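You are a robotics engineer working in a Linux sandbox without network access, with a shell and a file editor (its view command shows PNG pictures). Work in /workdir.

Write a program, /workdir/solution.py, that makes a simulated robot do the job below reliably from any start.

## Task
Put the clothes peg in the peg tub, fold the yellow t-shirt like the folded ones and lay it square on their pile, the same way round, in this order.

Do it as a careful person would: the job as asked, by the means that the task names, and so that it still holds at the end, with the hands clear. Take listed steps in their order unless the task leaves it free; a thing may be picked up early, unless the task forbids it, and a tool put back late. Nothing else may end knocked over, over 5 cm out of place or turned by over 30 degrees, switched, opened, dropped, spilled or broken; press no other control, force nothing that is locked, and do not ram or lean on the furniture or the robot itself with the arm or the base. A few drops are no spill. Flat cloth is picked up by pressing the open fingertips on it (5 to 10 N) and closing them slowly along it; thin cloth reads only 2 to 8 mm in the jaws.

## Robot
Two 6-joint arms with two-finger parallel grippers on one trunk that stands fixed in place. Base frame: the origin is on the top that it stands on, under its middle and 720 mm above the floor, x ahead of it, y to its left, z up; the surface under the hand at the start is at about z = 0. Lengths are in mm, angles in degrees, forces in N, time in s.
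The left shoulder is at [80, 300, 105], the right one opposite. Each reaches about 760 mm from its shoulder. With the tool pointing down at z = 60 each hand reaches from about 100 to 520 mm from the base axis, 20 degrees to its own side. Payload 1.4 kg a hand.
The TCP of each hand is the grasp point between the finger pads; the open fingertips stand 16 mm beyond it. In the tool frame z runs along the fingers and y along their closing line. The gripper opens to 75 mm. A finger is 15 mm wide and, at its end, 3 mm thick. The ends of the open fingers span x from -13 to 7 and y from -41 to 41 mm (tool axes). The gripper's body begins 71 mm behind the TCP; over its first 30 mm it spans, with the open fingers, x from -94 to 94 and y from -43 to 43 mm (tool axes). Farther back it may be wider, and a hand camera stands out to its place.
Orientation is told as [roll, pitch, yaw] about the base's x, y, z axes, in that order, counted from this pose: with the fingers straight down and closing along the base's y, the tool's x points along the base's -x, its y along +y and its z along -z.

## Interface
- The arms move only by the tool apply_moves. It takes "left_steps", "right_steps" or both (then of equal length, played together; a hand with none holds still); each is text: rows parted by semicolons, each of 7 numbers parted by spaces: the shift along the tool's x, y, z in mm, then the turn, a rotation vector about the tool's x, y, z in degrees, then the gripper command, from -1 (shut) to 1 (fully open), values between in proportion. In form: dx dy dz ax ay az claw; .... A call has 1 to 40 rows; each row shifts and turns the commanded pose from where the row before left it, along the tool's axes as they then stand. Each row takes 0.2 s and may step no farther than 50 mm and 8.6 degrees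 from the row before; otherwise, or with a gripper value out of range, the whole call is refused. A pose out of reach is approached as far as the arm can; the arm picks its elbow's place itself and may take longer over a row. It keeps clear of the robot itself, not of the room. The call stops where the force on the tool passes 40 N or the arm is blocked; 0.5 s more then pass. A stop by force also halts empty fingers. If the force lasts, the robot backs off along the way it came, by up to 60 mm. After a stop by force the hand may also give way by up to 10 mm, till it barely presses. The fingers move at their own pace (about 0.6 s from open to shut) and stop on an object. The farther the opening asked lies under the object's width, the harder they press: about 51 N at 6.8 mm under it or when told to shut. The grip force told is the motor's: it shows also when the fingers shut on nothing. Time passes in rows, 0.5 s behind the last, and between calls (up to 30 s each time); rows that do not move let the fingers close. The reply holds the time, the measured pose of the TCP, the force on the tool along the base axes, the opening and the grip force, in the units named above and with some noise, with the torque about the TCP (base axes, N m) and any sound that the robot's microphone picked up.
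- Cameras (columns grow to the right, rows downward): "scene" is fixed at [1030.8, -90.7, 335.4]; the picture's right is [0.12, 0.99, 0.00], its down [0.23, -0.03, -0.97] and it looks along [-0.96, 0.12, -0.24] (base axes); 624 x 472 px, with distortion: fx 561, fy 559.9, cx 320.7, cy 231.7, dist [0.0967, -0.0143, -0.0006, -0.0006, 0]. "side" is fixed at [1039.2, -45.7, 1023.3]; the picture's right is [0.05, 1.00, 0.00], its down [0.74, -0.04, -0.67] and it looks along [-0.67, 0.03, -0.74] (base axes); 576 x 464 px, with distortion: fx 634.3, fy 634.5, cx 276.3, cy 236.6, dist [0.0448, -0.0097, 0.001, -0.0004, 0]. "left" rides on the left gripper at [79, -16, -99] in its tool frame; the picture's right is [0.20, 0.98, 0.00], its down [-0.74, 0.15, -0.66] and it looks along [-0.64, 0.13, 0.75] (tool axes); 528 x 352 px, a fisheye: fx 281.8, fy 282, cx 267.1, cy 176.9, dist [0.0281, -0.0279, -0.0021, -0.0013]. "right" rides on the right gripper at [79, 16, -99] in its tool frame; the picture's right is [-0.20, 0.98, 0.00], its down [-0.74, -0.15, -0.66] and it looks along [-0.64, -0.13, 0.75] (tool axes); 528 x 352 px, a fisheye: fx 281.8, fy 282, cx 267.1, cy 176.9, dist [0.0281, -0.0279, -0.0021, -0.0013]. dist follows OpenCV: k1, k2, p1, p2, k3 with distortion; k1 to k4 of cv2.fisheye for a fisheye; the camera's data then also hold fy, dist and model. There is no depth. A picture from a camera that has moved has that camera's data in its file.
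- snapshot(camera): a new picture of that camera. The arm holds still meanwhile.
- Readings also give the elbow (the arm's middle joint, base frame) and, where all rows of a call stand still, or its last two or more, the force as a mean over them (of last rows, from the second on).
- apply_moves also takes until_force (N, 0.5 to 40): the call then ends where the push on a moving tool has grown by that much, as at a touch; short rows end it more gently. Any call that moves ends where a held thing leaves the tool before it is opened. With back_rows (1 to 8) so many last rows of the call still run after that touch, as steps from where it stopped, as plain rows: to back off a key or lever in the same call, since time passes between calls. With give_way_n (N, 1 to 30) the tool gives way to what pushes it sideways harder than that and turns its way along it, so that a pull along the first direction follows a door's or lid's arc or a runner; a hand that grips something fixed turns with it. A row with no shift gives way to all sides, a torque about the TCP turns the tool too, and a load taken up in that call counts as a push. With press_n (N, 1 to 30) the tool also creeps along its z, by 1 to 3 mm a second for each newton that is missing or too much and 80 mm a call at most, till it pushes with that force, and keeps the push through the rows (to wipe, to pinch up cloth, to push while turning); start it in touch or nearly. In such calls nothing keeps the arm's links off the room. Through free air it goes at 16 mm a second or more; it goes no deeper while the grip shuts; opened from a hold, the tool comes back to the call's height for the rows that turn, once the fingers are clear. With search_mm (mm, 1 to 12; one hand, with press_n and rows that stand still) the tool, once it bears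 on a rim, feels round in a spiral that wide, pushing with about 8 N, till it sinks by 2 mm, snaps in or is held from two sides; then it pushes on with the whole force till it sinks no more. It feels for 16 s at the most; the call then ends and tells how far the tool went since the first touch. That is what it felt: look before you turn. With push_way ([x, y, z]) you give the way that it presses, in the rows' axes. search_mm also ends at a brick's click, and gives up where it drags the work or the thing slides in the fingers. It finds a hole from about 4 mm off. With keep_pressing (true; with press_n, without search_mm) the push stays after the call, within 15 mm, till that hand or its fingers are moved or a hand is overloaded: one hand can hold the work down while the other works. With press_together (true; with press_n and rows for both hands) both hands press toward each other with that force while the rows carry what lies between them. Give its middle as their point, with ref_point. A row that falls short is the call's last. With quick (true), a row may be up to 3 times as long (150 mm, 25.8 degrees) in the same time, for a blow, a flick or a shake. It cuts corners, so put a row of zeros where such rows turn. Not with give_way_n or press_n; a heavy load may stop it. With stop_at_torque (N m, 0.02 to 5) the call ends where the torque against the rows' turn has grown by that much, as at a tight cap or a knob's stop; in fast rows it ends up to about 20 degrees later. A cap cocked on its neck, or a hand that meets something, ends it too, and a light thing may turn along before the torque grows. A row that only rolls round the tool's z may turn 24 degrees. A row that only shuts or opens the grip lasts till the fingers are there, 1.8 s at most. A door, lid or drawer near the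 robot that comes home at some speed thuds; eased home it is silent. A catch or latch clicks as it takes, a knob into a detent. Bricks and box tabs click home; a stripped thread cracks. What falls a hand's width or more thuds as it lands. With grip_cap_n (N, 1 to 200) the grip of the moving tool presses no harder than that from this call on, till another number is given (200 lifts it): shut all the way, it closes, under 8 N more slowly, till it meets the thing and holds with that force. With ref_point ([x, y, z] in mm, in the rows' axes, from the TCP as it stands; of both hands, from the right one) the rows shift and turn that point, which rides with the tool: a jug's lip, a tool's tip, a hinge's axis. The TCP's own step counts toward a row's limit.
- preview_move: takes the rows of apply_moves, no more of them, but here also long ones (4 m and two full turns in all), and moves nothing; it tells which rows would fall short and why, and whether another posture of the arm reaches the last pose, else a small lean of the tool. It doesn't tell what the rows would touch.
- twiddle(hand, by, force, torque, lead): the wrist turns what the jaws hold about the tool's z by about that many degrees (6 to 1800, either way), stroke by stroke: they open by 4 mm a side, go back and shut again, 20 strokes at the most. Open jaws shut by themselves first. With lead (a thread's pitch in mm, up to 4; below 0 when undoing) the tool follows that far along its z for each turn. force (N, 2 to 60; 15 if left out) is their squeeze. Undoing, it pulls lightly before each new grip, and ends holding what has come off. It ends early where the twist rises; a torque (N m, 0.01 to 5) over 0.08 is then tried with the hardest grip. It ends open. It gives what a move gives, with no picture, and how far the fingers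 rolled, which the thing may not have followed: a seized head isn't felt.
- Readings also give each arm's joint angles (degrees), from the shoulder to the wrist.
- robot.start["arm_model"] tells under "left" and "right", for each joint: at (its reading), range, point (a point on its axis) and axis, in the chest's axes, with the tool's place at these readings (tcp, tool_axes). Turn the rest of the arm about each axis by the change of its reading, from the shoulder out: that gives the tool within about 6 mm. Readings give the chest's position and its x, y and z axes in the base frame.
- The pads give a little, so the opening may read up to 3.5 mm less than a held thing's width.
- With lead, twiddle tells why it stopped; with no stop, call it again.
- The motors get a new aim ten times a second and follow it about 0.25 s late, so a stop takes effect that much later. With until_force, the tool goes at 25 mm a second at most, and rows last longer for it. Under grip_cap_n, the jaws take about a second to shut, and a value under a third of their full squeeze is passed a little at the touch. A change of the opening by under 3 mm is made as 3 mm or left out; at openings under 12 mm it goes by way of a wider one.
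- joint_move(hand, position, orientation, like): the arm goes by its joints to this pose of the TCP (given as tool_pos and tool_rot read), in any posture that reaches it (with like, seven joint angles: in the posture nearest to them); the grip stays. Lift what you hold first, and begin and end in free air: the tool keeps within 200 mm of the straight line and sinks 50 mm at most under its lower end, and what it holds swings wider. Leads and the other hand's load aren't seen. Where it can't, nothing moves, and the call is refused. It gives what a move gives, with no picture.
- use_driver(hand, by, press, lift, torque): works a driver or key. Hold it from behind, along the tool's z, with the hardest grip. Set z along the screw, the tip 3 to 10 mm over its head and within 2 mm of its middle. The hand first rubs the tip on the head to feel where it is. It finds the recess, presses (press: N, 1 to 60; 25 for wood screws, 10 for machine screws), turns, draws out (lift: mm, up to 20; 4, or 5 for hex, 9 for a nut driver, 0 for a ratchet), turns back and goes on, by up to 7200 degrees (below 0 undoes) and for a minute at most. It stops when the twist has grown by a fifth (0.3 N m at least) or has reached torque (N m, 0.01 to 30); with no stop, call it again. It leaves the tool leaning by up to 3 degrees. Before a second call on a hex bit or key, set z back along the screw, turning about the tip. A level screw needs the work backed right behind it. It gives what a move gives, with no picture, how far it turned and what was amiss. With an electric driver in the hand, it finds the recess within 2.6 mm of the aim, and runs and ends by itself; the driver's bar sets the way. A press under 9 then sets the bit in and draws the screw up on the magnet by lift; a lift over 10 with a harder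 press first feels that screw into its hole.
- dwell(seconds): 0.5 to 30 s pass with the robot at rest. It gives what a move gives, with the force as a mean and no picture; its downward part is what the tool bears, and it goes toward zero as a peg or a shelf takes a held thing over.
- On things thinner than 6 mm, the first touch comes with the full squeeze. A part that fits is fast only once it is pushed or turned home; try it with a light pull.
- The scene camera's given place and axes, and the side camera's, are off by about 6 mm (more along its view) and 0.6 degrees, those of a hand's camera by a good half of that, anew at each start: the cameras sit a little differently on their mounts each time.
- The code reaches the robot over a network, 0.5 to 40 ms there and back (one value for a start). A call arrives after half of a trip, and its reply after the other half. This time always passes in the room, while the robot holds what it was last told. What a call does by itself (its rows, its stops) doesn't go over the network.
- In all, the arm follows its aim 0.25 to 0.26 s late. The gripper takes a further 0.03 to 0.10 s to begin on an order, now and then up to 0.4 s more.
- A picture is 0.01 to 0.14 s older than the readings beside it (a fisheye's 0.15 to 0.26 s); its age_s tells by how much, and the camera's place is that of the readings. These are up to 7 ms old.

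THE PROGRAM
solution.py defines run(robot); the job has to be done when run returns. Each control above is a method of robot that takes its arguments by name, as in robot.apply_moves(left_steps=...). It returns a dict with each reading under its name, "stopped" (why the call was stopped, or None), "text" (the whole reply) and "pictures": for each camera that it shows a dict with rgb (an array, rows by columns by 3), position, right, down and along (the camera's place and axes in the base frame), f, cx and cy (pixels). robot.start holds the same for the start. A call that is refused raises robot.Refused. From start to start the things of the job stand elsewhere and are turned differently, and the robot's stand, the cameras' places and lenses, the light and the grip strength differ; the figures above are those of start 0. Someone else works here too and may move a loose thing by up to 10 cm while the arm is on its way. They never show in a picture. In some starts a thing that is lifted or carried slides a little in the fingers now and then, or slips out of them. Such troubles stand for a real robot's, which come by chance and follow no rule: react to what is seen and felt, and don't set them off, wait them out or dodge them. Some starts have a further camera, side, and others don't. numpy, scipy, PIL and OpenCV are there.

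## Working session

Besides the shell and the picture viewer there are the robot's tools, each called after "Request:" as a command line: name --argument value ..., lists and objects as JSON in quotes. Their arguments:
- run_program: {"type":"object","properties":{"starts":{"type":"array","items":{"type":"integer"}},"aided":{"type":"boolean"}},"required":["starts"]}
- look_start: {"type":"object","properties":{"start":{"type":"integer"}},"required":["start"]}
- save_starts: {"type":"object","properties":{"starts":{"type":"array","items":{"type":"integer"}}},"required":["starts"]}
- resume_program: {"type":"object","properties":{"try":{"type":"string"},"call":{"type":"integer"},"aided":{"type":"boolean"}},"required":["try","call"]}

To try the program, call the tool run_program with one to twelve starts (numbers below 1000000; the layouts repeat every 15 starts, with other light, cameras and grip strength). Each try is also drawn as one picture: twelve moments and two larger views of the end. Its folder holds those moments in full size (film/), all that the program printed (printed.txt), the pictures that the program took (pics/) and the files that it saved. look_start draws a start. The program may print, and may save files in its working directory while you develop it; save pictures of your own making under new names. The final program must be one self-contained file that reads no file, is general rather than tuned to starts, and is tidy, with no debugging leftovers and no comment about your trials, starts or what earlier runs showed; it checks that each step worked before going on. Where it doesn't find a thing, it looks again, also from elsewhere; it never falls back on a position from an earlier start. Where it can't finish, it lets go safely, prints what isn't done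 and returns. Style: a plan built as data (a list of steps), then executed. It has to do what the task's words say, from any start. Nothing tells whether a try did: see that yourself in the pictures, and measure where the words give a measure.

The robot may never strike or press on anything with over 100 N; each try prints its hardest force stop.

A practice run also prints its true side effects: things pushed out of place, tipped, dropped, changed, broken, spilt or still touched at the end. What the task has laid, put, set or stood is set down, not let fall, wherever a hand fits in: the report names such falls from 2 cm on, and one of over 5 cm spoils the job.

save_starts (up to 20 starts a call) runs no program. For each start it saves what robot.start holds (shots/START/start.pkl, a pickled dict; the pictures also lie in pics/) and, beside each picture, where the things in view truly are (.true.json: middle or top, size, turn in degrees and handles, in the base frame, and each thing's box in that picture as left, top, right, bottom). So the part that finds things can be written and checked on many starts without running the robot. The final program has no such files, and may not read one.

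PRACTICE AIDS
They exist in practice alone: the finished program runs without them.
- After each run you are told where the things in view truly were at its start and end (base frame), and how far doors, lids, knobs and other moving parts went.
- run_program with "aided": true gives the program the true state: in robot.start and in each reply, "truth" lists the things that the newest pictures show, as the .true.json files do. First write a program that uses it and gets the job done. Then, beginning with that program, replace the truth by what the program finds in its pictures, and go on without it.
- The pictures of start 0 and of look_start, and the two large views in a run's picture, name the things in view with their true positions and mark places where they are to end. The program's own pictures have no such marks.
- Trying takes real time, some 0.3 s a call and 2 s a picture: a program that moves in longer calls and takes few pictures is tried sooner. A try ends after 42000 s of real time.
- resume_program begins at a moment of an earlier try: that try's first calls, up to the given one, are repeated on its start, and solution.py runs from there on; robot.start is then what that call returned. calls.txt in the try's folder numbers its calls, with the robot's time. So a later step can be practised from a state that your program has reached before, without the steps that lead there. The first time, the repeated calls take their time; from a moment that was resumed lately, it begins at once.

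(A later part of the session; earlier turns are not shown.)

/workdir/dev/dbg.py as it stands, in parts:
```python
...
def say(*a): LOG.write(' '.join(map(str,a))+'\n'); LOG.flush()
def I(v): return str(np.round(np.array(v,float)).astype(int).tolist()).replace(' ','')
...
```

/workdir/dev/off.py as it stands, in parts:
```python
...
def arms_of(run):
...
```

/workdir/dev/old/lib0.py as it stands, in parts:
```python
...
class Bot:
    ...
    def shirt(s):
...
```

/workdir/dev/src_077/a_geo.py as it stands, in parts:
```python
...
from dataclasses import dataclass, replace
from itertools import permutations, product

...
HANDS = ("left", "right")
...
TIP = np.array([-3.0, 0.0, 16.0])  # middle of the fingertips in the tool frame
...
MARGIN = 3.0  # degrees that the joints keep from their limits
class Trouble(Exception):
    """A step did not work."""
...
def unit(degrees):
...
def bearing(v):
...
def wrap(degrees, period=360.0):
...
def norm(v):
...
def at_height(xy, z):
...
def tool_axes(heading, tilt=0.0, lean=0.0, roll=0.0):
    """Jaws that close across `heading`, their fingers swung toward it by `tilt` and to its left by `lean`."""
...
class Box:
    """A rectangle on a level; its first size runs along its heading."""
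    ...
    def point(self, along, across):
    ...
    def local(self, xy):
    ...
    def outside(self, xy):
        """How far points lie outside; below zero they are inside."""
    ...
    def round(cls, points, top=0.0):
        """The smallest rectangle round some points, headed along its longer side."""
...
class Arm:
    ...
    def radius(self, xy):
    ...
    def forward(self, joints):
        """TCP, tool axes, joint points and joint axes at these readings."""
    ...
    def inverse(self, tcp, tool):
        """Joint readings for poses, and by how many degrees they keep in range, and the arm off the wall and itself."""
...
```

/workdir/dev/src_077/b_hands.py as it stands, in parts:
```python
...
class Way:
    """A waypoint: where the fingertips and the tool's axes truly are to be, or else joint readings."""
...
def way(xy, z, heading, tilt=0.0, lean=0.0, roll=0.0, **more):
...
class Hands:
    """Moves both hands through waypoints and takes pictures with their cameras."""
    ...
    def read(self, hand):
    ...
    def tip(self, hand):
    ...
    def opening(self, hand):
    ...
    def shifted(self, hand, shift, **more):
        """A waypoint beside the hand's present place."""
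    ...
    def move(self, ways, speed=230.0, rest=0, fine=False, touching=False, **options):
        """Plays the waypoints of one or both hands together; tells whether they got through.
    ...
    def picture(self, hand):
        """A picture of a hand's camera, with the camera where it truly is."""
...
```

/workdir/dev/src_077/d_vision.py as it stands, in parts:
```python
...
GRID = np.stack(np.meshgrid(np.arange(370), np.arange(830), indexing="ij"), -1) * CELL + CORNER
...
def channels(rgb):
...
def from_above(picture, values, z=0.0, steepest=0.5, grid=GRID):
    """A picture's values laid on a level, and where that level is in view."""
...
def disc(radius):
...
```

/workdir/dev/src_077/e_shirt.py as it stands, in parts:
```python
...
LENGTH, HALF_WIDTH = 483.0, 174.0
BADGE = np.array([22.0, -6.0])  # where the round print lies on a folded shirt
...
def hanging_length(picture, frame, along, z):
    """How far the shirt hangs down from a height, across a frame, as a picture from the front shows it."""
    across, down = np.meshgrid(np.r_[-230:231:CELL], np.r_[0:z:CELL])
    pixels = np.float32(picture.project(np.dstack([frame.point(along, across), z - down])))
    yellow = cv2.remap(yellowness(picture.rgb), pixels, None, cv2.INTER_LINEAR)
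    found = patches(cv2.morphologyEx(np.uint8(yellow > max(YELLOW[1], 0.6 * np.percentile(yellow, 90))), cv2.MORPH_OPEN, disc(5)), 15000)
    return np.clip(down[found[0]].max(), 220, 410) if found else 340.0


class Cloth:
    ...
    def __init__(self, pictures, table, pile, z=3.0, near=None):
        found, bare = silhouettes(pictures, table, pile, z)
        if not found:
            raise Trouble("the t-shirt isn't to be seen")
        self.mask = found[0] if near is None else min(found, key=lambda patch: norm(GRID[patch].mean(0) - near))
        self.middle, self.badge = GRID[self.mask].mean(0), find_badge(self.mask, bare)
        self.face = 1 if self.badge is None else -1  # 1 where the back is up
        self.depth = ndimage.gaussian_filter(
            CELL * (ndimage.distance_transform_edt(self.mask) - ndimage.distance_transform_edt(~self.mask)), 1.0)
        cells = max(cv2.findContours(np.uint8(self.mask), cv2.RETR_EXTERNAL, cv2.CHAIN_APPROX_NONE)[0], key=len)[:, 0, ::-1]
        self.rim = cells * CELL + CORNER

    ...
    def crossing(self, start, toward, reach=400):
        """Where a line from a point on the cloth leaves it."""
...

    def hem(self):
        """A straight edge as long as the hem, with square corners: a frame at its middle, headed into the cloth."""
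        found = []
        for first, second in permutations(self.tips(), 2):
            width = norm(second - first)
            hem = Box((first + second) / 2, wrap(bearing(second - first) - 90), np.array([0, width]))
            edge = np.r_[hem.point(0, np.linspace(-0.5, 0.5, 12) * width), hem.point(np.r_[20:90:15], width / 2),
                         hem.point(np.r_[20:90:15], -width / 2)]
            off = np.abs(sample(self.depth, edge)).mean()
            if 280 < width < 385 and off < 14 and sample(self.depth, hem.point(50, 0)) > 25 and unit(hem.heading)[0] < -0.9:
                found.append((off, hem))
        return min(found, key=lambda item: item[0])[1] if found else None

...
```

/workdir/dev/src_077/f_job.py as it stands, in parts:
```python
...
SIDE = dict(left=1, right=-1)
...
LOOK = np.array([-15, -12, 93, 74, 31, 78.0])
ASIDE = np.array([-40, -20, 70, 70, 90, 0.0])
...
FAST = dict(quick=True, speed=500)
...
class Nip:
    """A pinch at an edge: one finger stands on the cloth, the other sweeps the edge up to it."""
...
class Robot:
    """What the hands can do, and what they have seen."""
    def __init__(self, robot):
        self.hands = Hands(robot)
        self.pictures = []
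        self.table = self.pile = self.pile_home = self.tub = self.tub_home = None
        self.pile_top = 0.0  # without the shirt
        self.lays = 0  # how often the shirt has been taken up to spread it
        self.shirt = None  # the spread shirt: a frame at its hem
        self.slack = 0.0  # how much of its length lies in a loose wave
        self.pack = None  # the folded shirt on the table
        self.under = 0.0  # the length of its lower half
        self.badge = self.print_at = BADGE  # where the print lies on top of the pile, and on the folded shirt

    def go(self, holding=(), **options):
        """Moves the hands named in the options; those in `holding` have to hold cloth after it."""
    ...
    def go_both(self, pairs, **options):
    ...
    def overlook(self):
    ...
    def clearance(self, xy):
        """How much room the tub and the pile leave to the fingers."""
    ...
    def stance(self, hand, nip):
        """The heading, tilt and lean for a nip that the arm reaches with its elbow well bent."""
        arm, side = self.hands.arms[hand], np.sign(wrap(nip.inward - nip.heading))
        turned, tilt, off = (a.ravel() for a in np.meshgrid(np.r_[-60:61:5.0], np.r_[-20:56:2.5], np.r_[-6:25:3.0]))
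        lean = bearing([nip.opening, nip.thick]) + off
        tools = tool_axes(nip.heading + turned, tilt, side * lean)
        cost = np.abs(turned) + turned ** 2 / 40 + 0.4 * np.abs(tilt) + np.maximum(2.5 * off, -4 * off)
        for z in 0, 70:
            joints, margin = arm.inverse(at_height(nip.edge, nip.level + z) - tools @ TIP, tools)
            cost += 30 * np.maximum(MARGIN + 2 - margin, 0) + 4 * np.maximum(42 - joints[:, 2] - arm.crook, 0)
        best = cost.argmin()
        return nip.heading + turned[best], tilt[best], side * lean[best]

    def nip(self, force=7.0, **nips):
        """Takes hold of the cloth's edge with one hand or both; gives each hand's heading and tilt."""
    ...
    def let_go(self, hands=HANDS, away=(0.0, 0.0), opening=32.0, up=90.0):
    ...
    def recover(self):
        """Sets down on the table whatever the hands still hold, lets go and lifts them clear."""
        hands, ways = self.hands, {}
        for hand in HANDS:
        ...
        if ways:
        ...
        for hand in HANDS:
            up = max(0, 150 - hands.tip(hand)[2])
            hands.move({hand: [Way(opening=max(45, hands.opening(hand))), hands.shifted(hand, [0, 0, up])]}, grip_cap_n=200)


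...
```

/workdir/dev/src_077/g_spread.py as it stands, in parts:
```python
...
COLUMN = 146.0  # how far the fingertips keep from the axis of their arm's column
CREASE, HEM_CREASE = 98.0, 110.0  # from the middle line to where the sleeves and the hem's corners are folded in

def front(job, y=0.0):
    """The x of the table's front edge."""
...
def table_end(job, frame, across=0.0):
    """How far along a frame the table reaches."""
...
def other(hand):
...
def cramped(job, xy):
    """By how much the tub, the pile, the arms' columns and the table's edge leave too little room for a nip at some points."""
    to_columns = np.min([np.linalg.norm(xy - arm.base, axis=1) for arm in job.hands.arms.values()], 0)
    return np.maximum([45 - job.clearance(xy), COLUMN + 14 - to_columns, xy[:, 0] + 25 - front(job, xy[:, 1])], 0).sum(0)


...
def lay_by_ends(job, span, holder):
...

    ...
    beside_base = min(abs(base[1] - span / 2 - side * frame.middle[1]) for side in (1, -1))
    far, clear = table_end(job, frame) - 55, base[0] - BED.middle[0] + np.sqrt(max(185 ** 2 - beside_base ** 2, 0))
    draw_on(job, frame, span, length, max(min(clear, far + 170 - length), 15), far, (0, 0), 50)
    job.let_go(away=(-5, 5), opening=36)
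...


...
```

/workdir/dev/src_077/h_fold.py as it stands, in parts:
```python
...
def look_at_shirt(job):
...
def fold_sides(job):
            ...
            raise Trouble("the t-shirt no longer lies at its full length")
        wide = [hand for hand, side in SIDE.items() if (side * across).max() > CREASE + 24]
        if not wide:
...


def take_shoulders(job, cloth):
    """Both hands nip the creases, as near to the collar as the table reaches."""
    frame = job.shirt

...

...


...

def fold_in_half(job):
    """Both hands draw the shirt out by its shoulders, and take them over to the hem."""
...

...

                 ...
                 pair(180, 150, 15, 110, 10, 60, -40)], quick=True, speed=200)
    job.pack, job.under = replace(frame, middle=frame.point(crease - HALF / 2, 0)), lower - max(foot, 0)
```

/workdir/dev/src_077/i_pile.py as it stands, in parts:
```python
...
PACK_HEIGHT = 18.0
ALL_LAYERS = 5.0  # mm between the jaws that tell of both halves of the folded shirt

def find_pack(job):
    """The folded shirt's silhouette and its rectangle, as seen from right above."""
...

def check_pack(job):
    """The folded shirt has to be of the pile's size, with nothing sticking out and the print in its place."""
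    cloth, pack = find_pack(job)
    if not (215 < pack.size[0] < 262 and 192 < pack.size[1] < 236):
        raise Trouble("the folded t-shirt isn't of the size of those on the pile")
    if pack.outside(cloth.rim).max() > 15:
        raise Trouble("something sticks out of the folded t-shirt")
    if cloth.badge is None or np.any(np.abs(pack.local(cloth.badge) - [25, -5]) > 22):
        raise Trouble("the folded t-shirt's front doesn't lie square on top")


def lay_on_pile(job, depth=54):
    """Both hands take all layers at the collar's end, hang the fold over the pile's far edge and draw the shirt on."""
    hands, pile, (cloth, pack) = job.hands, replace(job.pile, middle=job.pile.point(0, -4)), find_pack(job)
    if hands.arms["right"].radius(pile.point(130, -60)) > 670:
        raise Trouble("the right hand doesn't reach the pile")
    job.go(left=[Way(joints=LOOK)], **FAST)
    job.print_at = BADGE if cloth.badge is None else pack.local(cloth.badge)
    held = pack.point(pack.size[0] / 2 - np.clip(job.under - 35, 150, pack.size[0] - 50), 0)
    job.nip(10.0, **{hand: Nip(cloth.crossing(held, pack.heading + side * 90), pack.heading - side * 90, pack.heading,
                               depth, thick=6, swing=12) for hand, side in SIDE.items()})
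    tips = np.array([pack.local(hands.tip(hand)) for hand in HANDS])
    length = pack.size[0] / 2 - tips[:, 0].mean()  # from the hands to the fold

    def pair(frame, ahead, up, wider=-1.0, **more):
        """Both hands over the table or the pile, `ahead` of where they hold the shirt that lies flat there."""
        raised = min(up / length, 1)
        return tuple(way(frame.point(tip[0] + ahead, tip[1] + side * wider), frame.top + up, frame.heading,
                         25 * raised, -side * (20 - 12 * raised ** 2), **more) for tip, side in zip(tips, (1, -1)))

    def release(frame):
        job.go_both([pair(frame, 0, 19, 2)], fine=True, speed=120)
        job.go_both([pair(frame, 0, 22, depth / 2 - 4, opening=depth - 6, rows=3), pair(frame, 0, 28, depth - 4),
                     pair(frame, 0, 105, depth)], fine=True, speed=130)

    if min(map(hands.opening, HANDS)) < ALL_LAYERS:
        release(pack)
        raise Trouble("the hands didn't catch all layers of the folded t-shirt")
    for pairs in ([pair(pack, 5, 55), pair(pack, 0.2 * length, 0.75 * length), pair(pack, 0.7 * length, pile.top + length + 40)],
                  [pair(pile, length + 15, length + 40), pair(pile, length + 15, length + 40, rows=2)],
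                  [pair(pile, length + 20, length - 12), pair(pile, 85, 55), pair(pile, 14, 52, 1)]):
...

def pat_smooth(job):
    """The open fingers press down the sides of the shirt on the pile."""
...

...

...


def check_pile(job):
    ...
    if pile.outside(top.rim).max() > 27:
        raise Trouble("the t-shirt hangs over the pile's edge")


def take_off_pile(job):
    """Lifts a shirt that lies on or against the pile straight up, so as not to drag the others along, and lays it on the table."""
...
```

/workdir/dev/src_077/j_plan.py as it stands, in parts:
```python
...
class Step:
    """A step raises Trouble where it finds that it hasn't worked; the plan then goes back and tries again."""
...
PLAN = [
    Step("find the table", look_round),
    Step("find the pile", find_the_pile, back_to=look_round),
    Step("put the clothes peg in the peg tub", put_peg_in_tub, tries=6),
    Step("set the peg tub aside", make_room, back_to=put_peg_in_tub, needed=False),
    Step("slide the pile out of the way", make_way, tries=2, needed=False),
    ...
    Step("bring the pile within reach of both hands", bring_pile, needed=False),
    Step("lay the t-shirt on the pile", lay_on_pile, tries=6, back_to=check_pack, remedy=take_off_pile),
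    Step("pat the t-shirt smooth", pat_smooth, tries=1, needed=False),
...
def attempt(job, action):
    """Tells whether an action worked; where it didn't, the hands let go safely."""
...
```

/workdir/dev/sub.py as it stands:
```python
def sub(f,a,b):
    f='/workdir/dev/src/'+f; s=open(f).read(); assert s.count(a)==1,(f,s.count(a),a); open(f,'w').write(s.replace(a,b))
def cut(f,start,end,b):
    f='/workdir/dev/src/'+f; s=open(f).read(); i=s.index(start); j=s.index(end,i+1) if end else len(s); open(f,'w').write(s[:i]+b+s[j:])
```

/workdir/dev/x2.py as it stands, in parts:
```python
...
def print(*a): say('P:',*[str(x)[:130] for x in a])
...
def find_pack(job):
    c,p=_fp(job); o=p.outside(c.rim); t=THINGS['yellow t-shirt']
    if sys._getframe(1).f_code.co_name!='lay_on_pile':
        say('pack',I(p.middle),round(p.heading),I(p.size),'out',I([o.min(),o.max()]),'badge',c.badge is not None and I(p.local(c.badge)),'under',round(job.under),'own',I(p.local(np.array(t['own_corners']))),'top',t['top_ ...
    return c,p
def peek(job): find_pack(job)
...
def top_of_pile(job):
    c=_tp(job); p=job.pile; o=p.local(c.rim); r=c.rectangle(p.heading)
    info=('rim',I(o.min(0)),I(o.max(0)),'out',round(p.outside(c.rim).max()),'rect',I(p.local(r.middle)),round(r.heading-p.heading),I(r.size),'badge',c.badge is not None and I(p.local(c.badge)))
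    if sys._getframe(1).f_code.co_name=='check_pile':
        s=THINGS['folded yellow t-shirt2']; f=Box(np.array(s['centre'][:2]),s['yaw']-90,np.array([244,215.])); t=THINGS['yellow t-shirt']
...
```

```bash
cd /workdir; sed -i "s#f='/workdir/dev/src/'+f;#f='/workdir/dev/src/'+f.removesuffix('.py')+'.py';#" dev/sub.py; python3 - <<'E'
exec(open('/workdir/dev/sub.py').read())
sub('f_job','''            up = max(0, 150 - hands.tip(hand)[2])
            hands.move({hand: [Way(opening=max(45, hands.opening(hand))), hands.shifted(hand, [0, 0, up])]}, grip_cap_n=200)
''','''            up, opened = max(0, 150 - hands.tip(hand)[2]), Way(opening=max(45, hands.opening(hand)))
            for aside in (0, 0), (15, SIDE[hand] * 35), (70, 0), (0, -SIDE[hand] * 50):  # close to its own body, an arm can't rise
                if hands.move({hand: [opened, *(hands.shifted(hand, [*aside, z]) for z in (min(up, 5), up))]}, grip_cap_n=200):
                    break
''')
sub('f_job','''        self.under = 0.0  # the length of its lower half
''','''        self.under = 0.0  # the length of its lower half
        self.packs = 0  # how often it has been folded
        self.grips = None  # where on it the hands hold it
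''')
sub('g_spread','CREASE, HEM_CREASE = 98.0, 110.0','CREASE, HEM_CREASE = 94.0, 105.0')
sub('g_spread','''    """By how much the tub, the pile, the arms' columns and the table's edge leave too little room for a nip at some points."""
    to_columns = np.min([np.linalg.norm(xy - arm.base, axis=1) for arm in job.hands.arms.values()], 0)
    return np.maximum([45 - job.clearance(xy), COLUMN + 14 - to_columns, xy[:, 0] + 25 - front(job, xy[:, 1])], 0).sum(0)
''','''    """By how much the tub, the pile, the robot's columns and the table's edge leave too little room for a nip at some points."""
    to_arms = np.min([np.linalg.norm(xy - arm.base, axis=1) for arm in job.hands.arms.values()], 0)
    return np.maximum([45 - job.clearance(xy), COLUMN + 14 - to_arms, COLUMN + 24 - np.linalg.norm(xy, axis=1),
                       xy[:, 0] + 25 - front(job, xy[:, 1])], 0).sum(0)
''')
sub('g_spread','table_end(job, frame) - 55, base','table_end(job, frame) - 85, base')
sub('g_spread','far + 170 - length','far + 200 - length')
sub('e_shirt','''    """How far the shirt hangs down from a height, across a frame, as a picture from the front shows it."""
''','''    """How far the shirt hangs down from a height, across a frame; its usual length unless a picture shows it from the front."""
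    facing = abs(wrap(bearing(picture.position[:2] - frame.point(along, 0)) - frame.heading)) < 55
''')
sub('e_shirt','220, 410) if found else 340.0','220, 410) if found and facing else 345.0')
sub('e_shirt','''        self.mask = found[0] if''','''        self.picture, self.level = pictures[0], z
        self.mask = found[0] if''')
sub('e_shirt','''    def hem(self):
''','''    def puckers(self, heading):
        """How strongly dark lines show between the print and the collar; the edge of a shadow doesn't count."""
        along, across = np.moveaxis(Box(self.badge, heading, np.zeros(2)).local(GRID), -1, 0)
        inner = np.float32(self.depth > 8)
        light = np.log(from_above(self.picture, sum(channels(self.picture.rgb)), self.level)[0] + 30)
        light = inner * cv2.GaussianBlur(inner * light, (0, 0), 1.4) / (cv2.GaussianBlur(inner, (0, 0), 1.4) + 1e-6)
        dark = cv2.morphologyEx(light, cv2.MORPH_BLACKHAT, disc(5))
        return 1000 * np.sqrt(np.average(dark ** 2, weights=(inner + 1e-6) * (np.abs(along + 76) < 38) * (np.abs(across) < 60)))

    def hem(self):
''')
sub('h_fold','''        wide = [hand for hand, side in SIDE.items() if (side * across).max() > CREASE + 24]''',
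 '''        wide = [hand for hand, side in SIDE.items() if (side * across - cramped(job, cloth.rim)).max() > CREASE + 26]''')
cut('h_fold','def take_shoulders','def fold_in_half','''def take_creases(job, cloth, farthest, slant):
    """Both hands nip the creases, as far along the shirt as asked or as the table reaches."""
    frame = job.shirt

    def crease(side):
        along = min(farthest, table_end(job, frame, side * CREASE) - 25)
        edge = cloth.crossing(frame.point(along, 0), frame.heading + side * 90)
        return Nip(edge, frame.heading - side * (90 + slant), frame.heading - side * slant, 36, 9)

    job.nip(**{hand: crease(side) for hand, side in SIDE.items()})


DRAW_AT = LENGTH - 30, 32


def draw_collar_in(job):
    """Draws a collar that hangs over the table's edge on to the table; the shirt lies in a loose wave behind it."""
    if table_end(job, job.shirt) < LENGTH - 28:
        cloth, frame = look_at_shirt(job)
        take_creases(job, cloth, *DRAW_AT)
        by = min(LENGTH - 5 - table_end(job, frame), 83)
        job.go(**{hand: [job.hands.shifted(hand, at_height(-share * by * unit(frame.heading), up))
                         for share, up in ((0.1, 15 + by / 6), (0.8, 15 + by / 4), (1, 14))] for hand in HANDS}, holding=HANDS, speed=130)
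        job.shirt, job.slack = replace(frame, middle=frame.point(-by, 0)), job.slack + by
        job.let_go(away=(0, 20), opening=30)


''')
sub('h_fold','''    take_shoulders(job, cloth)
    tips''','''    take_creases(job, cloth, LENGTH - 30, 32)
    tips''')
sub('h_fold','''lower - max(foot, 0)
''','''lower - max(foot, 0)
    job.packs += 1
''')
cut('i_pile','def check_pack','def pat_smooth','''def check_pack(job):
    """The folded shirt has to be of the pile's size and smooth, with nothing sticking out and the print in its place."""
    cloth, pack = find_pack(job)
    if not (215 < pack.size[0] < 262 and 192 < np.ptp(pack.local(cloth.rim)[:, 1]) < 238):
        raise Trouble("the folded t-shirt isn't of the size of those on the pile")
    if pack.outside(cloth.rim).max() > 15:
        raise Trouble("something sticks out of the folded t-shirt")
    if cloth.badge is None or np.any(np.abs(pack.local(cloth.badge) - [23, -3]) > 20):
        raise Trouble("the folded t-shirt's front doesn't lie square on top")
    if cloth.puckers(pack.heading) > 11.5 + job.packs:  # some light makes a smooth shirt look rougher
        raise Trouble("the folded t-shirt's collar doesn't lie smooth")


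def to_fold(job):
    """How far the fold lies from the hands that hold the folded shirt."""
    return job.pack.size[0] / 2 - job.grips[:, 0].mean()


def pack_pair(job, frame, ahead, up, wider=-1.0, **more):
    """Both hands over the table or the pile, `ahead` of where they hold the shirt that lies flat there."""
    raised = min(up / to_fold(job), 1)
    return tuple(way(frame.point(along + ahead, across + side * wider), frame.top + up, frame.heading,
                     25 * raised, -side * (20 - 12 * raised ** 2), **more) for (along, across), side in zip(job.grips, (1, -1)))


def release_pack(job, frame):
    pair = partial(pack_pair, job, frame, 0)
    job.go_both([pair(19, 2)], fine=True, speed=120)
    job.go_both([pair(22, BITE / 2 - 4, opening=BITE - 6, rows=3), pair(28, BITE - 4), pair(105, BITE)], fine=True, speed=130)


def take_pack(job):
    """Both hands take all layers at the collar's end, and lift that a little."""
    hands, (cloth, pack) = job.hands, find_pack(job)
    if hands.arms["right"].radius(job.pile.point(130, -60)) > 670:
        raise Trouble("the right hand doesn't reach the pile")
    job.go(left=[Way(joints=LOOK)], **FAST)
    job.print_at = BADGE if cloth.badge is None else pack.local(cloth.badge)
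    held = pack.point(pack.size[0] / 2 - np.clip(job.under - 45, 145, pack.size[0] - 55), 0)
    job.nip(10.0, **{hand: Nip(cloth.crossing(held, pack.heading + side * 90), pack.heading - side * 90, pack.heading,
                               BITE, thick=6, swing=12) for hand, side in SIDE.items()})
    job.grips = np.array([pack.local(hands.tip(hand)) for hand in HANDS])
    if min(map(hands.opening, HANDS)) > ALL_LAYERS:
        job.go_both([pack_pair(job, pack, 5, 55)], speed=135)
    if min(map(hands.opening, HANDS)) <= ALL_LAYERS:
        release_pack(job, pack)
        raise Trouble("the hands didn't catch all layers of the folded t-shirt")


def lay_on_pile(job):
    """The hands hang the fold over the pile's far edge and draw the shirt on."""
    length, pile = to_fold(job), replace(job.pile, middle=job.pile.point(0, -1))
    over_table, over_pile = (partial(pack_pair, job, frame) for frame in (job.pack, pile))
    for pairs in ([over_table(0.2 * length, 0.75 * length), over_table(0.7 * length, pile.top + length + 40)],
                  [over_pile(length + 15, length + 40), over_pile(length + 15, length + 40, rows=2)],
                  [over_pile(length + 20, length - 12), over_pile(85, 55), over_pile(14, 52, 1)]):
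        job.go_both(pairs, speed=135)
        if min(map(job.hands.opening, HANDS)) < ALL_LAYERS - 0.5:
            raise Trouble("the folded t-shirt has come undone")
    release_pack(job, pile)


''')
sub('i_pile','''ALL_LAYERS = 5.0''','''BITE = 54.0  # how far in from its sides the hands take the folded shirt
ALL_LAYERS = 5.0''')
sub('i_pile','''        raise Trouble("the t-shirt hangs over the pile's edge")
''','''        raise Trouble("the t-shirt hangs over the pile's edge")
    if top.puckers(pile.heading) > 19 + job.packs:
        raise Trouble("the t-shirt's collar doesn't lie smooth")
''')
sub('a_geo','from itertools import','from functools import partial\nfrom itertools import')
sub('j_plan','''    Step("lay the t-shirt on the pile"''','''    Step("take up the folded t-shirt", take_pack, tries=8, back_to=check_pack),
    Step("lay the t-shirt on the pile"''')
E
python3 dev/t_puck.py; cat dev/mk.py; cat dev/harness.py | head -90
```

```text
183:3.5(-138) 185:5.300000190734863(-133) 226:5.300000190734863(-137) 230:6.0(-138) 234:6.199999809265137(-125) 199:6.400000095367432(-129) 201:7.400000095367432(-130) 192:7.5(-128) 193:7.5(-134) 235:7.5(-136) 227:7.699999809265137(-133) 180:7.900000095367432(-131) 194:8.0(-131) 203:8.0(-132) 228:8.0(-136) 184:8.100000381469727(-143) 195:8.100000381469727(-137) 182:8.199999809265137(-131) 227:8.399999618530273(-138) 228:8.5(-130) 195:8.800000190734863(-131) 202:9.100000381469727(-131) 230:9.199999809265137(-131) 234:9.199999809265137(-120) 230:9.300000190734863(-132) 230:9.300000190734863(-129) 217:9.399999618530273(-143) 191:9.800000190734863(-135) 239:9.800000190734863(-127) 230:10.199999809265137(-122) 227:11.0(-132) 181:11.399999618530273(-128) 230:11.5(-136) 217:12.300000190734863(-131) 250:13.100000381469727(-131) 254:13.199999809265137(-106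) 250:13.399999618530273(-132) 209:13.5(-102) 220:15.100000381469727(-130) 206:15.699999809265137(-123) 232:16.799999237060547(-111) 209:17.0(-109) 196:18.399999618530273(-110) 209:19.200000762939453(-84) 254:19.700000762939453(-52) 226:22.100000381469727(-110) 190:23.200000762939453(-83) 196:39.099998474121094(-74) 241:41.5(-51)
O183:5.400000095367432 O206:5.400000095367432 O184:5.699999809265137 O185:6.0 O191:7.5 O181:7.599999904632568 O203:8.0 O180:8.100000381469727 O201:8.100000381469727 O235:8.100000381469727 O194:8.600000381469727 O227:8.600000381469727 O193:8.699999809265137 O202:8.699999809265137 O182:8.800000190734863 O199:9.0 O209:9.199999809265137 O192:9.5 O217:9.600000381469727 O195:11.600000381469727 O228:12.800000190734863 O226:12.899999618530273 O234:13.0 O250:14.699999809265137 O239:15.899999618530273 O220:16.5 O232:22.299999237060547 O254:27.899999618530273 O241:37.900001525878906 T184:10.300000190734863 T232:10.699999809265137 T182:11.0 T226:11.0 T209:11.100000381469727 T187:11.300000190734863 T227:11.300000190734863 T234:11.300000190734863 T201:11.5 T202:11.600000381469727 T199:11.699999809265137 T217:11.699999809265137 T191:11.899999618530273 T230:11.899999618530273 T235:11.899999618530273 T254:11.899999618530273 T194:12.0 T185:12.100000381469727 T239:12.100000381469727 T192:12.199999809265137 T181:12.399999618530273 T228:12.399999618530273 T183:12.600000381469727 T203:12.600000381469727 T193:12.899999618530273 T220:13.0 T195:13.600000381469727 T180:13.699999809265137 T206:14.0 T250:14.399999618530273 T241:14.800000190734863
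# usage: mk.py exp.py[,more.py] "step1 step2 ..." [run_dir_name step_name]
import sys,glob,base64,zlib
src=''.join(open(f).read() for f in sorted(glob.glob('/workdir/dev/src/*.py')))
src+=open('/workdir/dev/dbg.py').read()+open('/workdir/dev/harness.py').read()
for f in sys.argv[1].split(','): src+=open('/workdir/dev/'+f).read()
if len(sys.argv)>3:
    f=sorted(glob.glob(f'/workdir/runs/{sys.argv[3]}/state_*_{sys.argv[4]}.pkl'))[int(sys.argv[5]) if len(sys.argv)>5 else -1]
    src+=f"\nRESUME={base64.b64encode(zlib.compress(open(f,'rb').read())).decode()!r}\n"
    print('resume',sys.argv[3],'call',int(f.split('state_')[1].split('_')[0]))
src+=f"\ndef run(robot): play(robot,[{','.join(sys.argv[2].split())}])\n"
open('/workdir/solution.py','w').write(src)
compile(src,'s','exec')

# ---- dev harness: steps with saved states
RESUME=None
def pack(v): return ('Box',v.__dict__) if isinstance(v,Box) else v
def unpack(v): return Box(**v[1]) if isinstance(v,tuple) and len(v)==2 and isinstance(v[0],str) and v[0]=='Box' else v
def save_state(job,name):
    h=job.hands
    st=dict(start={k:v for k,v in h.robot.start.items() if k in('arm_model','chest position')},errors={k:a.errors for k,a in h.arms.items()},
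            command=h.command,settled=h.settled,lag=h.lag,aperture=h.aperture,mounts=h.mounts,ncall=NCALL[0],things=dict(THINGS),
            attrs={k:pack(v) for k,v in job.__dict__.items() if k not in('hands','pics','pictures')})
    pickle.dump(st,open(f'state_{NCALL[0]:03d}_{name}.pkl','wb'))
def make_job(robot,cls):
    if RESUME is None: return cls(Spy(robot))
    import base64,zlib
    st=pickle.loads(zlib.decompress(base64.b64decode(RESUME))); THINGS.update(st['things']); NCALL[0]=st['ncall']
    spy=Spy(robot,{**st['start'],**robot.start,'pictures':{h:dict(rgb=0,position=[0]*3,right=[0]*3,down=[0]*3,along=[0]*3,f=1,cx=1,cy=1) for h in HANDS}})
    if 'left_tool_pos' not in spy.start: spy.start.update({k:v for k,v in robot.dwell(seconds=0.5).items() if k!='pictures'}); NCALL[0]+=1; note(spy.start)
    job=cls(spy); h=job.hands
    for k in HANDS: h.arms[k].errors=st['errors'][k]
    h.command,h.settled,h.lag,h.aperture,h.mounts=st['command'],st['settled'],st['lag'],st['aperture'],st['mounts']; job.__dict__.update({k:unpack(v) for k,v in st['attrs'].items()})
    return job
def play(robot,steps):
    job=make_job(robot,Robot)
    try:
        for f in steps:
            say('==',f.__name__); f(job); save_state(job,f.__name__)
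    except Exception:
        import traceback; say('FAILED',traceback.format_exc()[-700:])
    finally: dump(job)
```

```bash
cd /workdir; cat > dev/x8.py <<'E'
def probe(job):
    H=job.hands
    job.go(**{h:[H.shifted(h,[0,0,130])] for h in HANDS}); job.overlook()
    for h,s in ('right',-1),('left',1):
        for x,hd,t,ln in (80,-15,34,14),(70,0,25,25),(75,150,0,0):
            job.go(**{other(h):[Way(joints=ASIDE)]},**FAST)
            H.move({h:[way((200,s*150),120,-s*hd,t,0,opening=0),way((x,s*140),40,-s*hd,t,0)]},**FAST)
            ok=H.move({h:[way((x,s*90),40,-s*hd,t,-s*ln),way((x,s*40),45,-s*hd,t,-s*ln),way((x,s*40),90,-s*hd,t,-s*ln)]},speed=150)
            say('stuck',h,ok,I(H.tip(h))); job.recover(); say('recovered',I(H.tip(h)))
            say('overlook',attempt(job,clear_hands))
E
python3 dev/mk.py x8.py probe; python3 dev/lint.py
```

```text
undefined set()
unused {'run', 'CL'}
unused methods []
```

Request:
run_program --starts '[237]' --aided true

```text
start 237: the program ran to its end; ended at 74 s after 52 calls; force stops 0; side effects: none; picture: runs/078_start237/film.png
truly, at the start (base frame, mm): clothes peg middle [420.0, -144.0, 9.0], turned -140.0 degrees; yellow t-shirt middle [257.0, 174.0, 26.0], its own corners (two of the hem, then the upper outer ends) [[303.0, 212.0, 6.0], [292.0, 160.0, 2.0], [238.0, 203.0, 1.0], [302.0, 35.0, 7.0]], the middle of its top edge [230.0, 126.0, 2.0], 20% lying open; peg tub middle [239.0, -137.0, 25.0], turned 77.0 degrees; price sign middle [363.0, -535.0, 48.0], turned 90.0 degrees; coin plate middle [415.0, -535.0, 38.0], turned 90.0 degrees; parts block middle [383.0, -535.0, 24.0], turned 90.0 degrees; centre rod middle [310.0, -535.0, 70.0], turned 90.0 degrees; chute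 plate middle [475.0, -535.0, 35.0], turned 90.0 degrees; dosing wheel middle [213.0, -535.0, 21.0], turned 90.0 degrees; folded yellow t-shirt middle [204.0, 546.0, 31.0], turned 112.0 degrees; folded yellow t-shirt middle [208.0, 552.0, 52.0], turned 111.0 degrees; folded yellow t-shirt middle [207.0, 551.0, 10.0], turned 109.0 degrees; coin box middle [392.0, -661.0, 51.0], turned 105.0 degrees
truly, at the end (base frame, mm): clothes peg middle [420.0, -144.0, 9.0], turned -140.0 degrees; tub top [239.0, -137.0, 4.0], turned 77.0 degrees; yellow t-shirt middle [257.0, 174.0, 26.0], its own corners (two of the hem, then the upper outer ends) [[303.0, 212.0, 6.0], [292.0, 160.0, 2.0], [238.0, 203.0, 1.0], [302.0, 35.0, 7.0]], the middle of its top edge [230.0, 126.0, 2.0], 20% lying open; peg tub middle [239.0, -137.0, 25.0], turned 77.0 degrees; centre rod middle [310.0, -535.0, 70.0], turned 90.0 degrees; price sign middle [363.0, -535.0, 48.0], turned 90.0 degrees
```

```bash
cd /workdir; grep -v "^\[" runs/078_start237/log.txt | cut -c1-150; grep "recover" runs/078_start237/log.txt | grep reach | cut -c1-230
```

```text
== probe
stuck right False [83,-89,40]
recovered [81,-76,147]
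overlook True
stuck right True [70,-38,89]
recovered [70,-38,151]
overlook True
stuck right False [76,-96,45]
recovered [76,-86,145]
overlook True
stuck left False [82,86,38]
recovered [82,78,149]
overlook True
stuck left True [71,41,89]
recovered [72,40,150]
overlook True
stuck left False [75,81,41]
recovered [75,79,148]
overlook True
```

```bash
cd /workdir; sed -i 's/(80,-15,34,14),(70,0,25,25),(75,150,0,0)/(80,15,34,-14),(84,5,30,-21),(64,6,25,0)/; s/way((x,s\*140),40/way((x,s*140),25/; s/way((x,s\*90),40,/way((x,s*95),22,/; s/way((x,s\*40),45,/way((x,s*60),30,/; s/,-s\*hd,/,s*hd,/g' dev/x8.py; cat dev/x8.py; python3 dev/mk.py x8.py probe
```

```text
def probe(job):
    H=job.hands
    job.go(**{h:[H.shifted(h,[0,0,130])] for h in HANDS}); job.overlook()
    for h,s in ('right',-1),('left',1):
        for x,hd,t,ln in (80,15,34,-14),(84,5,30,-21),(64,6,25,0):
            job.go(**{other(h):[Way(joints=ASIDE)]},**FAST)
            H.move({h:[way((200,s*150),120,s*hd,t,0,opening=0),way((x,s*140),25,s*hd,t,0)]},**FAST)
            ok=H.move({h:[way((x,s*95),22,s*hd,t,-s*ln),way((x,s*60),30,s*hd,t,-s*ln),way((x,s*40),90,s*hd,t,-s*ln)]},speed=150)
            say('stuck',h,ok,I(H.tip(h))); job.recover(); say('recovered',I(H.tip(h)))
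            say('overlook',attempt(job,clear_hands))
```

Request:
run_program --starts '[237]' --aided true

```text
start 237: the program ran to its end; ended at 72 s after 57 calls; force stops 0; side effects: none; picture: runs/079_start237/film.png
truly, at the start (base frame, mm): clothes peg middle [420.0, -144.0, 9.0], turned -140.0 degrees; yellow t-shirt middle [257.0, 174.0, 26.0], its own corners (two of the hem, then the upper outer ends) [[303.0, 212.0, 6.0], [292.0, 160.0, 2.0], [238.0, 203.0, 1.0], [302.0, 35.0, 7.0]], the middle of its top edge [230.0, 126.0, 2.0], 20% lying open; peg tub middle [239.0, -137.0, 25.0], turned 77.0 degrees; price sign middle [363.0, -535.0, 48.0], turned 90.0 degrees; coin plate middle [415.0, -535.0, 38.0], turned 90.0 degrees; parts block middle [383.0, -535.0, 24.0], turned 90.0 degrees; centre rod middle [310.0, -535.0, 70.0], turned 90.0 degrees; chute plate middle [475.0, -535.0, 35.0], turned 90.0 degrees; dosing wheel middle [213.0, -535.0, 21.0], turned 90.0 degrees; folded yellow t-shirt middle [204.0, 546.0, 31.0], turned 112.0 degrees; folded yellow t-shirt middle [208.0, 552.0, 52.0], turned 111.0 degrees; folded yellow t-shirt middle [207.0, 551.0, 10.0], turned 109.0 degrees; coin box middle [392.0, -661.0, 51.0], turned 105.0 degrees
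truly, at the end (base frame, mm): clothes peg middle [420.0, -144.0, 9.0], turned -140.0 degrees; tub top [239.0, -137.0, 4.0], turned 77.0 degrees; yellow t-shirt middle [257.0, 174.0, 26.0], its own corners (two of the hem, then the upper outer ends) [[303.0, 212.0, 6.0], [292.0, 160.0, 2.0], [238.0, 203.0, 1.0], [302.0, 35.0, 7.0]], the middle of its top edge [230.0, 126.0, 2.0], 20% lying open; peg tub middle [239.0, -137.0, 25.0], turned 77.0 degrees; centre rod middle [310.0, -535.0, 70.0], turned 90.0 degrees; price sign middle [363.0, -535.0, 48.0], turned 90.0 degrees
truly, parts that move: window handle turns from 0 (shut) to 90 (open) degrees: 0 at the start, 0 to 0 on the way, 0 at the end
```

```bash
cd /workdir; d=$(ls -d runs/*_start237 | tail -1); grep -v "^\[" $d/log.txt | cut -c1-150; grep "recover" $d/log.txt | grep reach | cut -c1-250
```

```text
== probe
stuck right False [81,-138,24]
recovered [81,-81,147]
overlook True
stuck right False [90,-140,39]
recovered [91,-103,148]
overlook True
stuck right False [72,-119,23]
recovered [68,-114,146]
overlook True
stuck left False [80,132,26]
recovered [84,87,149]
overlook True
stuck left False [85,97,22]
recovered [87,80,148]
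overlook True
stuck left False [65,105,22]
recovered [66,102,148]
overlook True
```

```bash
cd /workdir; sed -n 4,16p runs/079_start237/log.txt | cut -c1-300; sed -n '/^\(15[3-9]\|16[0-1]\)\b/p' runs/077_start237/calls.txt | cut -c1-420
```

```text
[5 7s 5+1.7] probe |l [269,478,391] h40 t59 lv-1 F[-1,0,-1] op75.1
[6 9s 7+2.0] probe |r [81,-138,26]e[1,2,1] h-7 t34 lv-5 F[1,1,3] op0.0
[10 11s 10+3.0] probe right hand out of reach, approached as far as the arm can: row 1 (row 1: the arm would meet the robot's body; short by 23.0 mm and 6.0 degrees) |r [81,-138,24]e[1,-98,-66] h-7 t34 lv-7 F[0,-2,0] op0.0
stuck right False [81,-138,24]
[11 13s 11+1.2] recover |l [269,478,391]e[0,0,0] h40 t59 lv-1 F[0,0,1] op75.1
[12 14s 13+1.8] recover the right forearm leant on something, up to 5 N |r [81,-81,147]e[0,57,-3] h-8 t34 lv13 F[4,-3,-5] op44.5
recovered [81,-81,147]
[13 15s 15+1.5] clear_hands |l [341,195,336] h98 t62 lv-35 F[4,6,5] op75.1 |r [340,-192,335] h-98 t62 lv35 F[-1,4,-2] op74.8
overlook True
[14 17s 16+1.6] probe |l [271,477,389] h40 t59 lv-1 F[1,-2,2] op75.1
[15 19s 18+1.9] probe |r [87,-137,29]e[3,3,4] h-5 t30 lv1 F[0,6,3] op0.0
[16 20s 19+1.2] probe right hand out of reach, approached as far as the arm can: row 4 (row 4: the arm would meet the robot's body; short by 17.0 mm and 0.0 degrees) the right forearm leant on something, up to 56 N hardest press of base, trunk or arm so far: 49 N stopped in row 4 (right hand): the a
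stuck right False [90,-140,39]
153 204.0 s apply_moves
154 205.6 s apply_moves
155 206.4 s apply_moves
156 207.7 s apply_moves
157 208.4 s apply_moves
158 209.2 s apply_moves
159 210.1 s apply_moves
160 211.3 s apply_moves
161 212.1 s apply_moves
```

```bash
cd /workdir; grep -l "leant" runs/07[0-7]_*/log.txt; grep -h "leant" runs/07[0-7]_*/log.txt | cut -c1-200 | head; cat > dev/t_stance.py <<'E'
exec(open('/workdir/dev/off.py').read())
A=arms_of('077_start237'); job=Robot.__new__(Robot); job.hands=Hands.__new__(Hands); job.hands.arms=A; arm=A['right']
print(arm.range, arm.hand)
for xy in (75,-124),(100,-125),(125,-125),(150,-125),(180,-125),(200,-260),(150,-180):
    n=Nip(np.array(xy,float),90,0,22,5); h,t,l=job.stance('right',n); T=tool_axes(h,t,l); tcp=at_height(xy,0)-T@TIP; j,m=arm.inverse(tcp,T)
    print(xy,I([h,t,l]),I(j),round(m),'wrist',I(tcp-T@arm.hand),'pts',I(arm.forward(j)[2][2:5]),[round(float(arm.inverse(at_height(xy,z)-tool_axes(0,tt,l)@TIP,tool_axes(0,tt,l))[1])) for z in (0,70) for tt in (-20,0,15,30)])
E
python3 dev/t_stance.py
```

```text
[[-148.  173.]
 [ -88.  118.]
 [   2.  175.]
 [ -88.   88.]
 [   2.  178.]
 [-118.  118.]] [ 4.40850783e+01 -7.33802635e-02  1.66311634e+02]
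(75, -124) [0, -20, 5] [54, -5, 142, 51, 71, 54] 5 wrist [176, -140, 157] pts [[58, -303, 368], [182, -131, 230], [199, -108, 151]] [5, 4, 4, 4, 5, 4, 4, 4]
(100, -125) [0, -15, 8] [50, -8, 142, 49, 73, 50] 5 wrist [186, -150, 164] pts [[50, -312, 366], [189, -146, 238], [212, -120, 161]] [6, 4, 3, 3, 6, 4, 3, 3]
(125, -125) [0, 0, 8] [55, -16, 145, 45, 85, 55] 6 wrist [166, -150, 181] pts [[29, -344, 358], [161, -157, 254], [189, -118, 185]] [8, 6, 4, 3, 8, 6, 4, 3]
(150, -125) [0, 0, 8] [49, -12, 142, 45, 85, 49] 8 wrist [191, -150, 181] pts [[36, -327, 363], [186, -156, 254], [217, -120, 185]] [12, 8, 6, 4, 12, 8, 6, 4]
(180, -125) [0, 0, 8] [43, -7, 137, 44, 84, 43] 12 wrist [221, -150, 181] pts [[51, -309, 367], [216, -155, 254], [250, -123, 184]] [16, 12, 9, 7, 16, 12, 9, 7]
(200, -260) [25, -20, 20] [6, 14, 126, 66, 78, -19] 5 wrist [314, -275, 147] pts [[142, -292, 361], [346, -272, 214], [350, -272, 130]] [2, -4, -9, -13, 2, -4, -9, -13]
(150, -180) [30, -20, 2] [42, 8, 129, 62, 84, 12] 4 wrist [240, -135, 157] pts [[103, -260, 366], [258, -118, 227], [268, -110, 144]] [3, -2, -5, -7, 3, -2, -5, -7]
```

```bash
cd /workdir; python3 - <<'E'
exec(open('/workdir/dev/sub.py').read())
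sub('f_job','''            joints, margin = arm.inverse(at_height(nip.edge, nip.level + z) - tools @ TIP, tools)
            cost += 30 * np.maximum(MARGIN + 2 - margin, 0) + 4 * np.maximum(42 - joints[:, 2] - arm.crook, 0)
''','''            tcps = at_height(nip.edge, nip.level + z) - tools @ TIP
            joints, margin = arm.inverse(tcps, tools)
            cost += 30 * np.maximum(MARGIN + 2 - margin, 0) + 4 * np.maximum(42 - joints[:, 2] - arm.crook, 0)
            cost += np.maximum(arm.base[0] + 30 - (tcps - tools @ arm.hand)[:, 0], 0)
''')
sub('f_job','with its elbow well bent."""','with its elbow well bent and its wrist ahead of the robot."""')
E
cat > dev/x7.py <<'E'
_dc=draw_collar_in
def draw_collar_in(job):
    global DRAW_AT
    v=(int(job.hands.robot.start['left_tool_pos'][0]*10)+job.packs)%2
    DRAW_AT=((LENGTH-30,32),(285,0))[v]; say('P: variant',v); _dc(job)
for s in PLAN:
    if s.action is _dc: s.action=draw_collar_in
BUDGET=6500
E
python3 - <<'E'
f='/workdir/dev/x2.py'; s=open(f).read()
s=s.replace("!='lay_on_pile'","!='take_pack'").replace("'top',t['top_z'])\n    return c,p","'top',t['top_z'],'wide',round(np.ptp(p.local(c.rim)[:,1])),'puck',c.badge is not None and round(float(c.puckers(p.heading)),1),'neck',I(p.local(np.array(t['neck']))))\n    return c,p")
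s=s.replace("'badge',c.badge is not None and I(p.local(c.badge)))\n    if","'badge',c.badge is not None and I(p.local(c.badge)),'puck',c.badge is not None and round(float(c.puckers(p.heading)),1))\n    if")
open(f,'w').write(s)
E
grep -c puck dev/x2.py; python3 dev/mk.py x2.py,x1.py,x7.py whole; python3 dev/smoke.py 2>&1 | tail -3; python3 dev/lint.py
```

```text
2



undefined set()
unused {'checked', 'run', '_snap', 'peek', 'CL', 'fix'}
unused methods []
```

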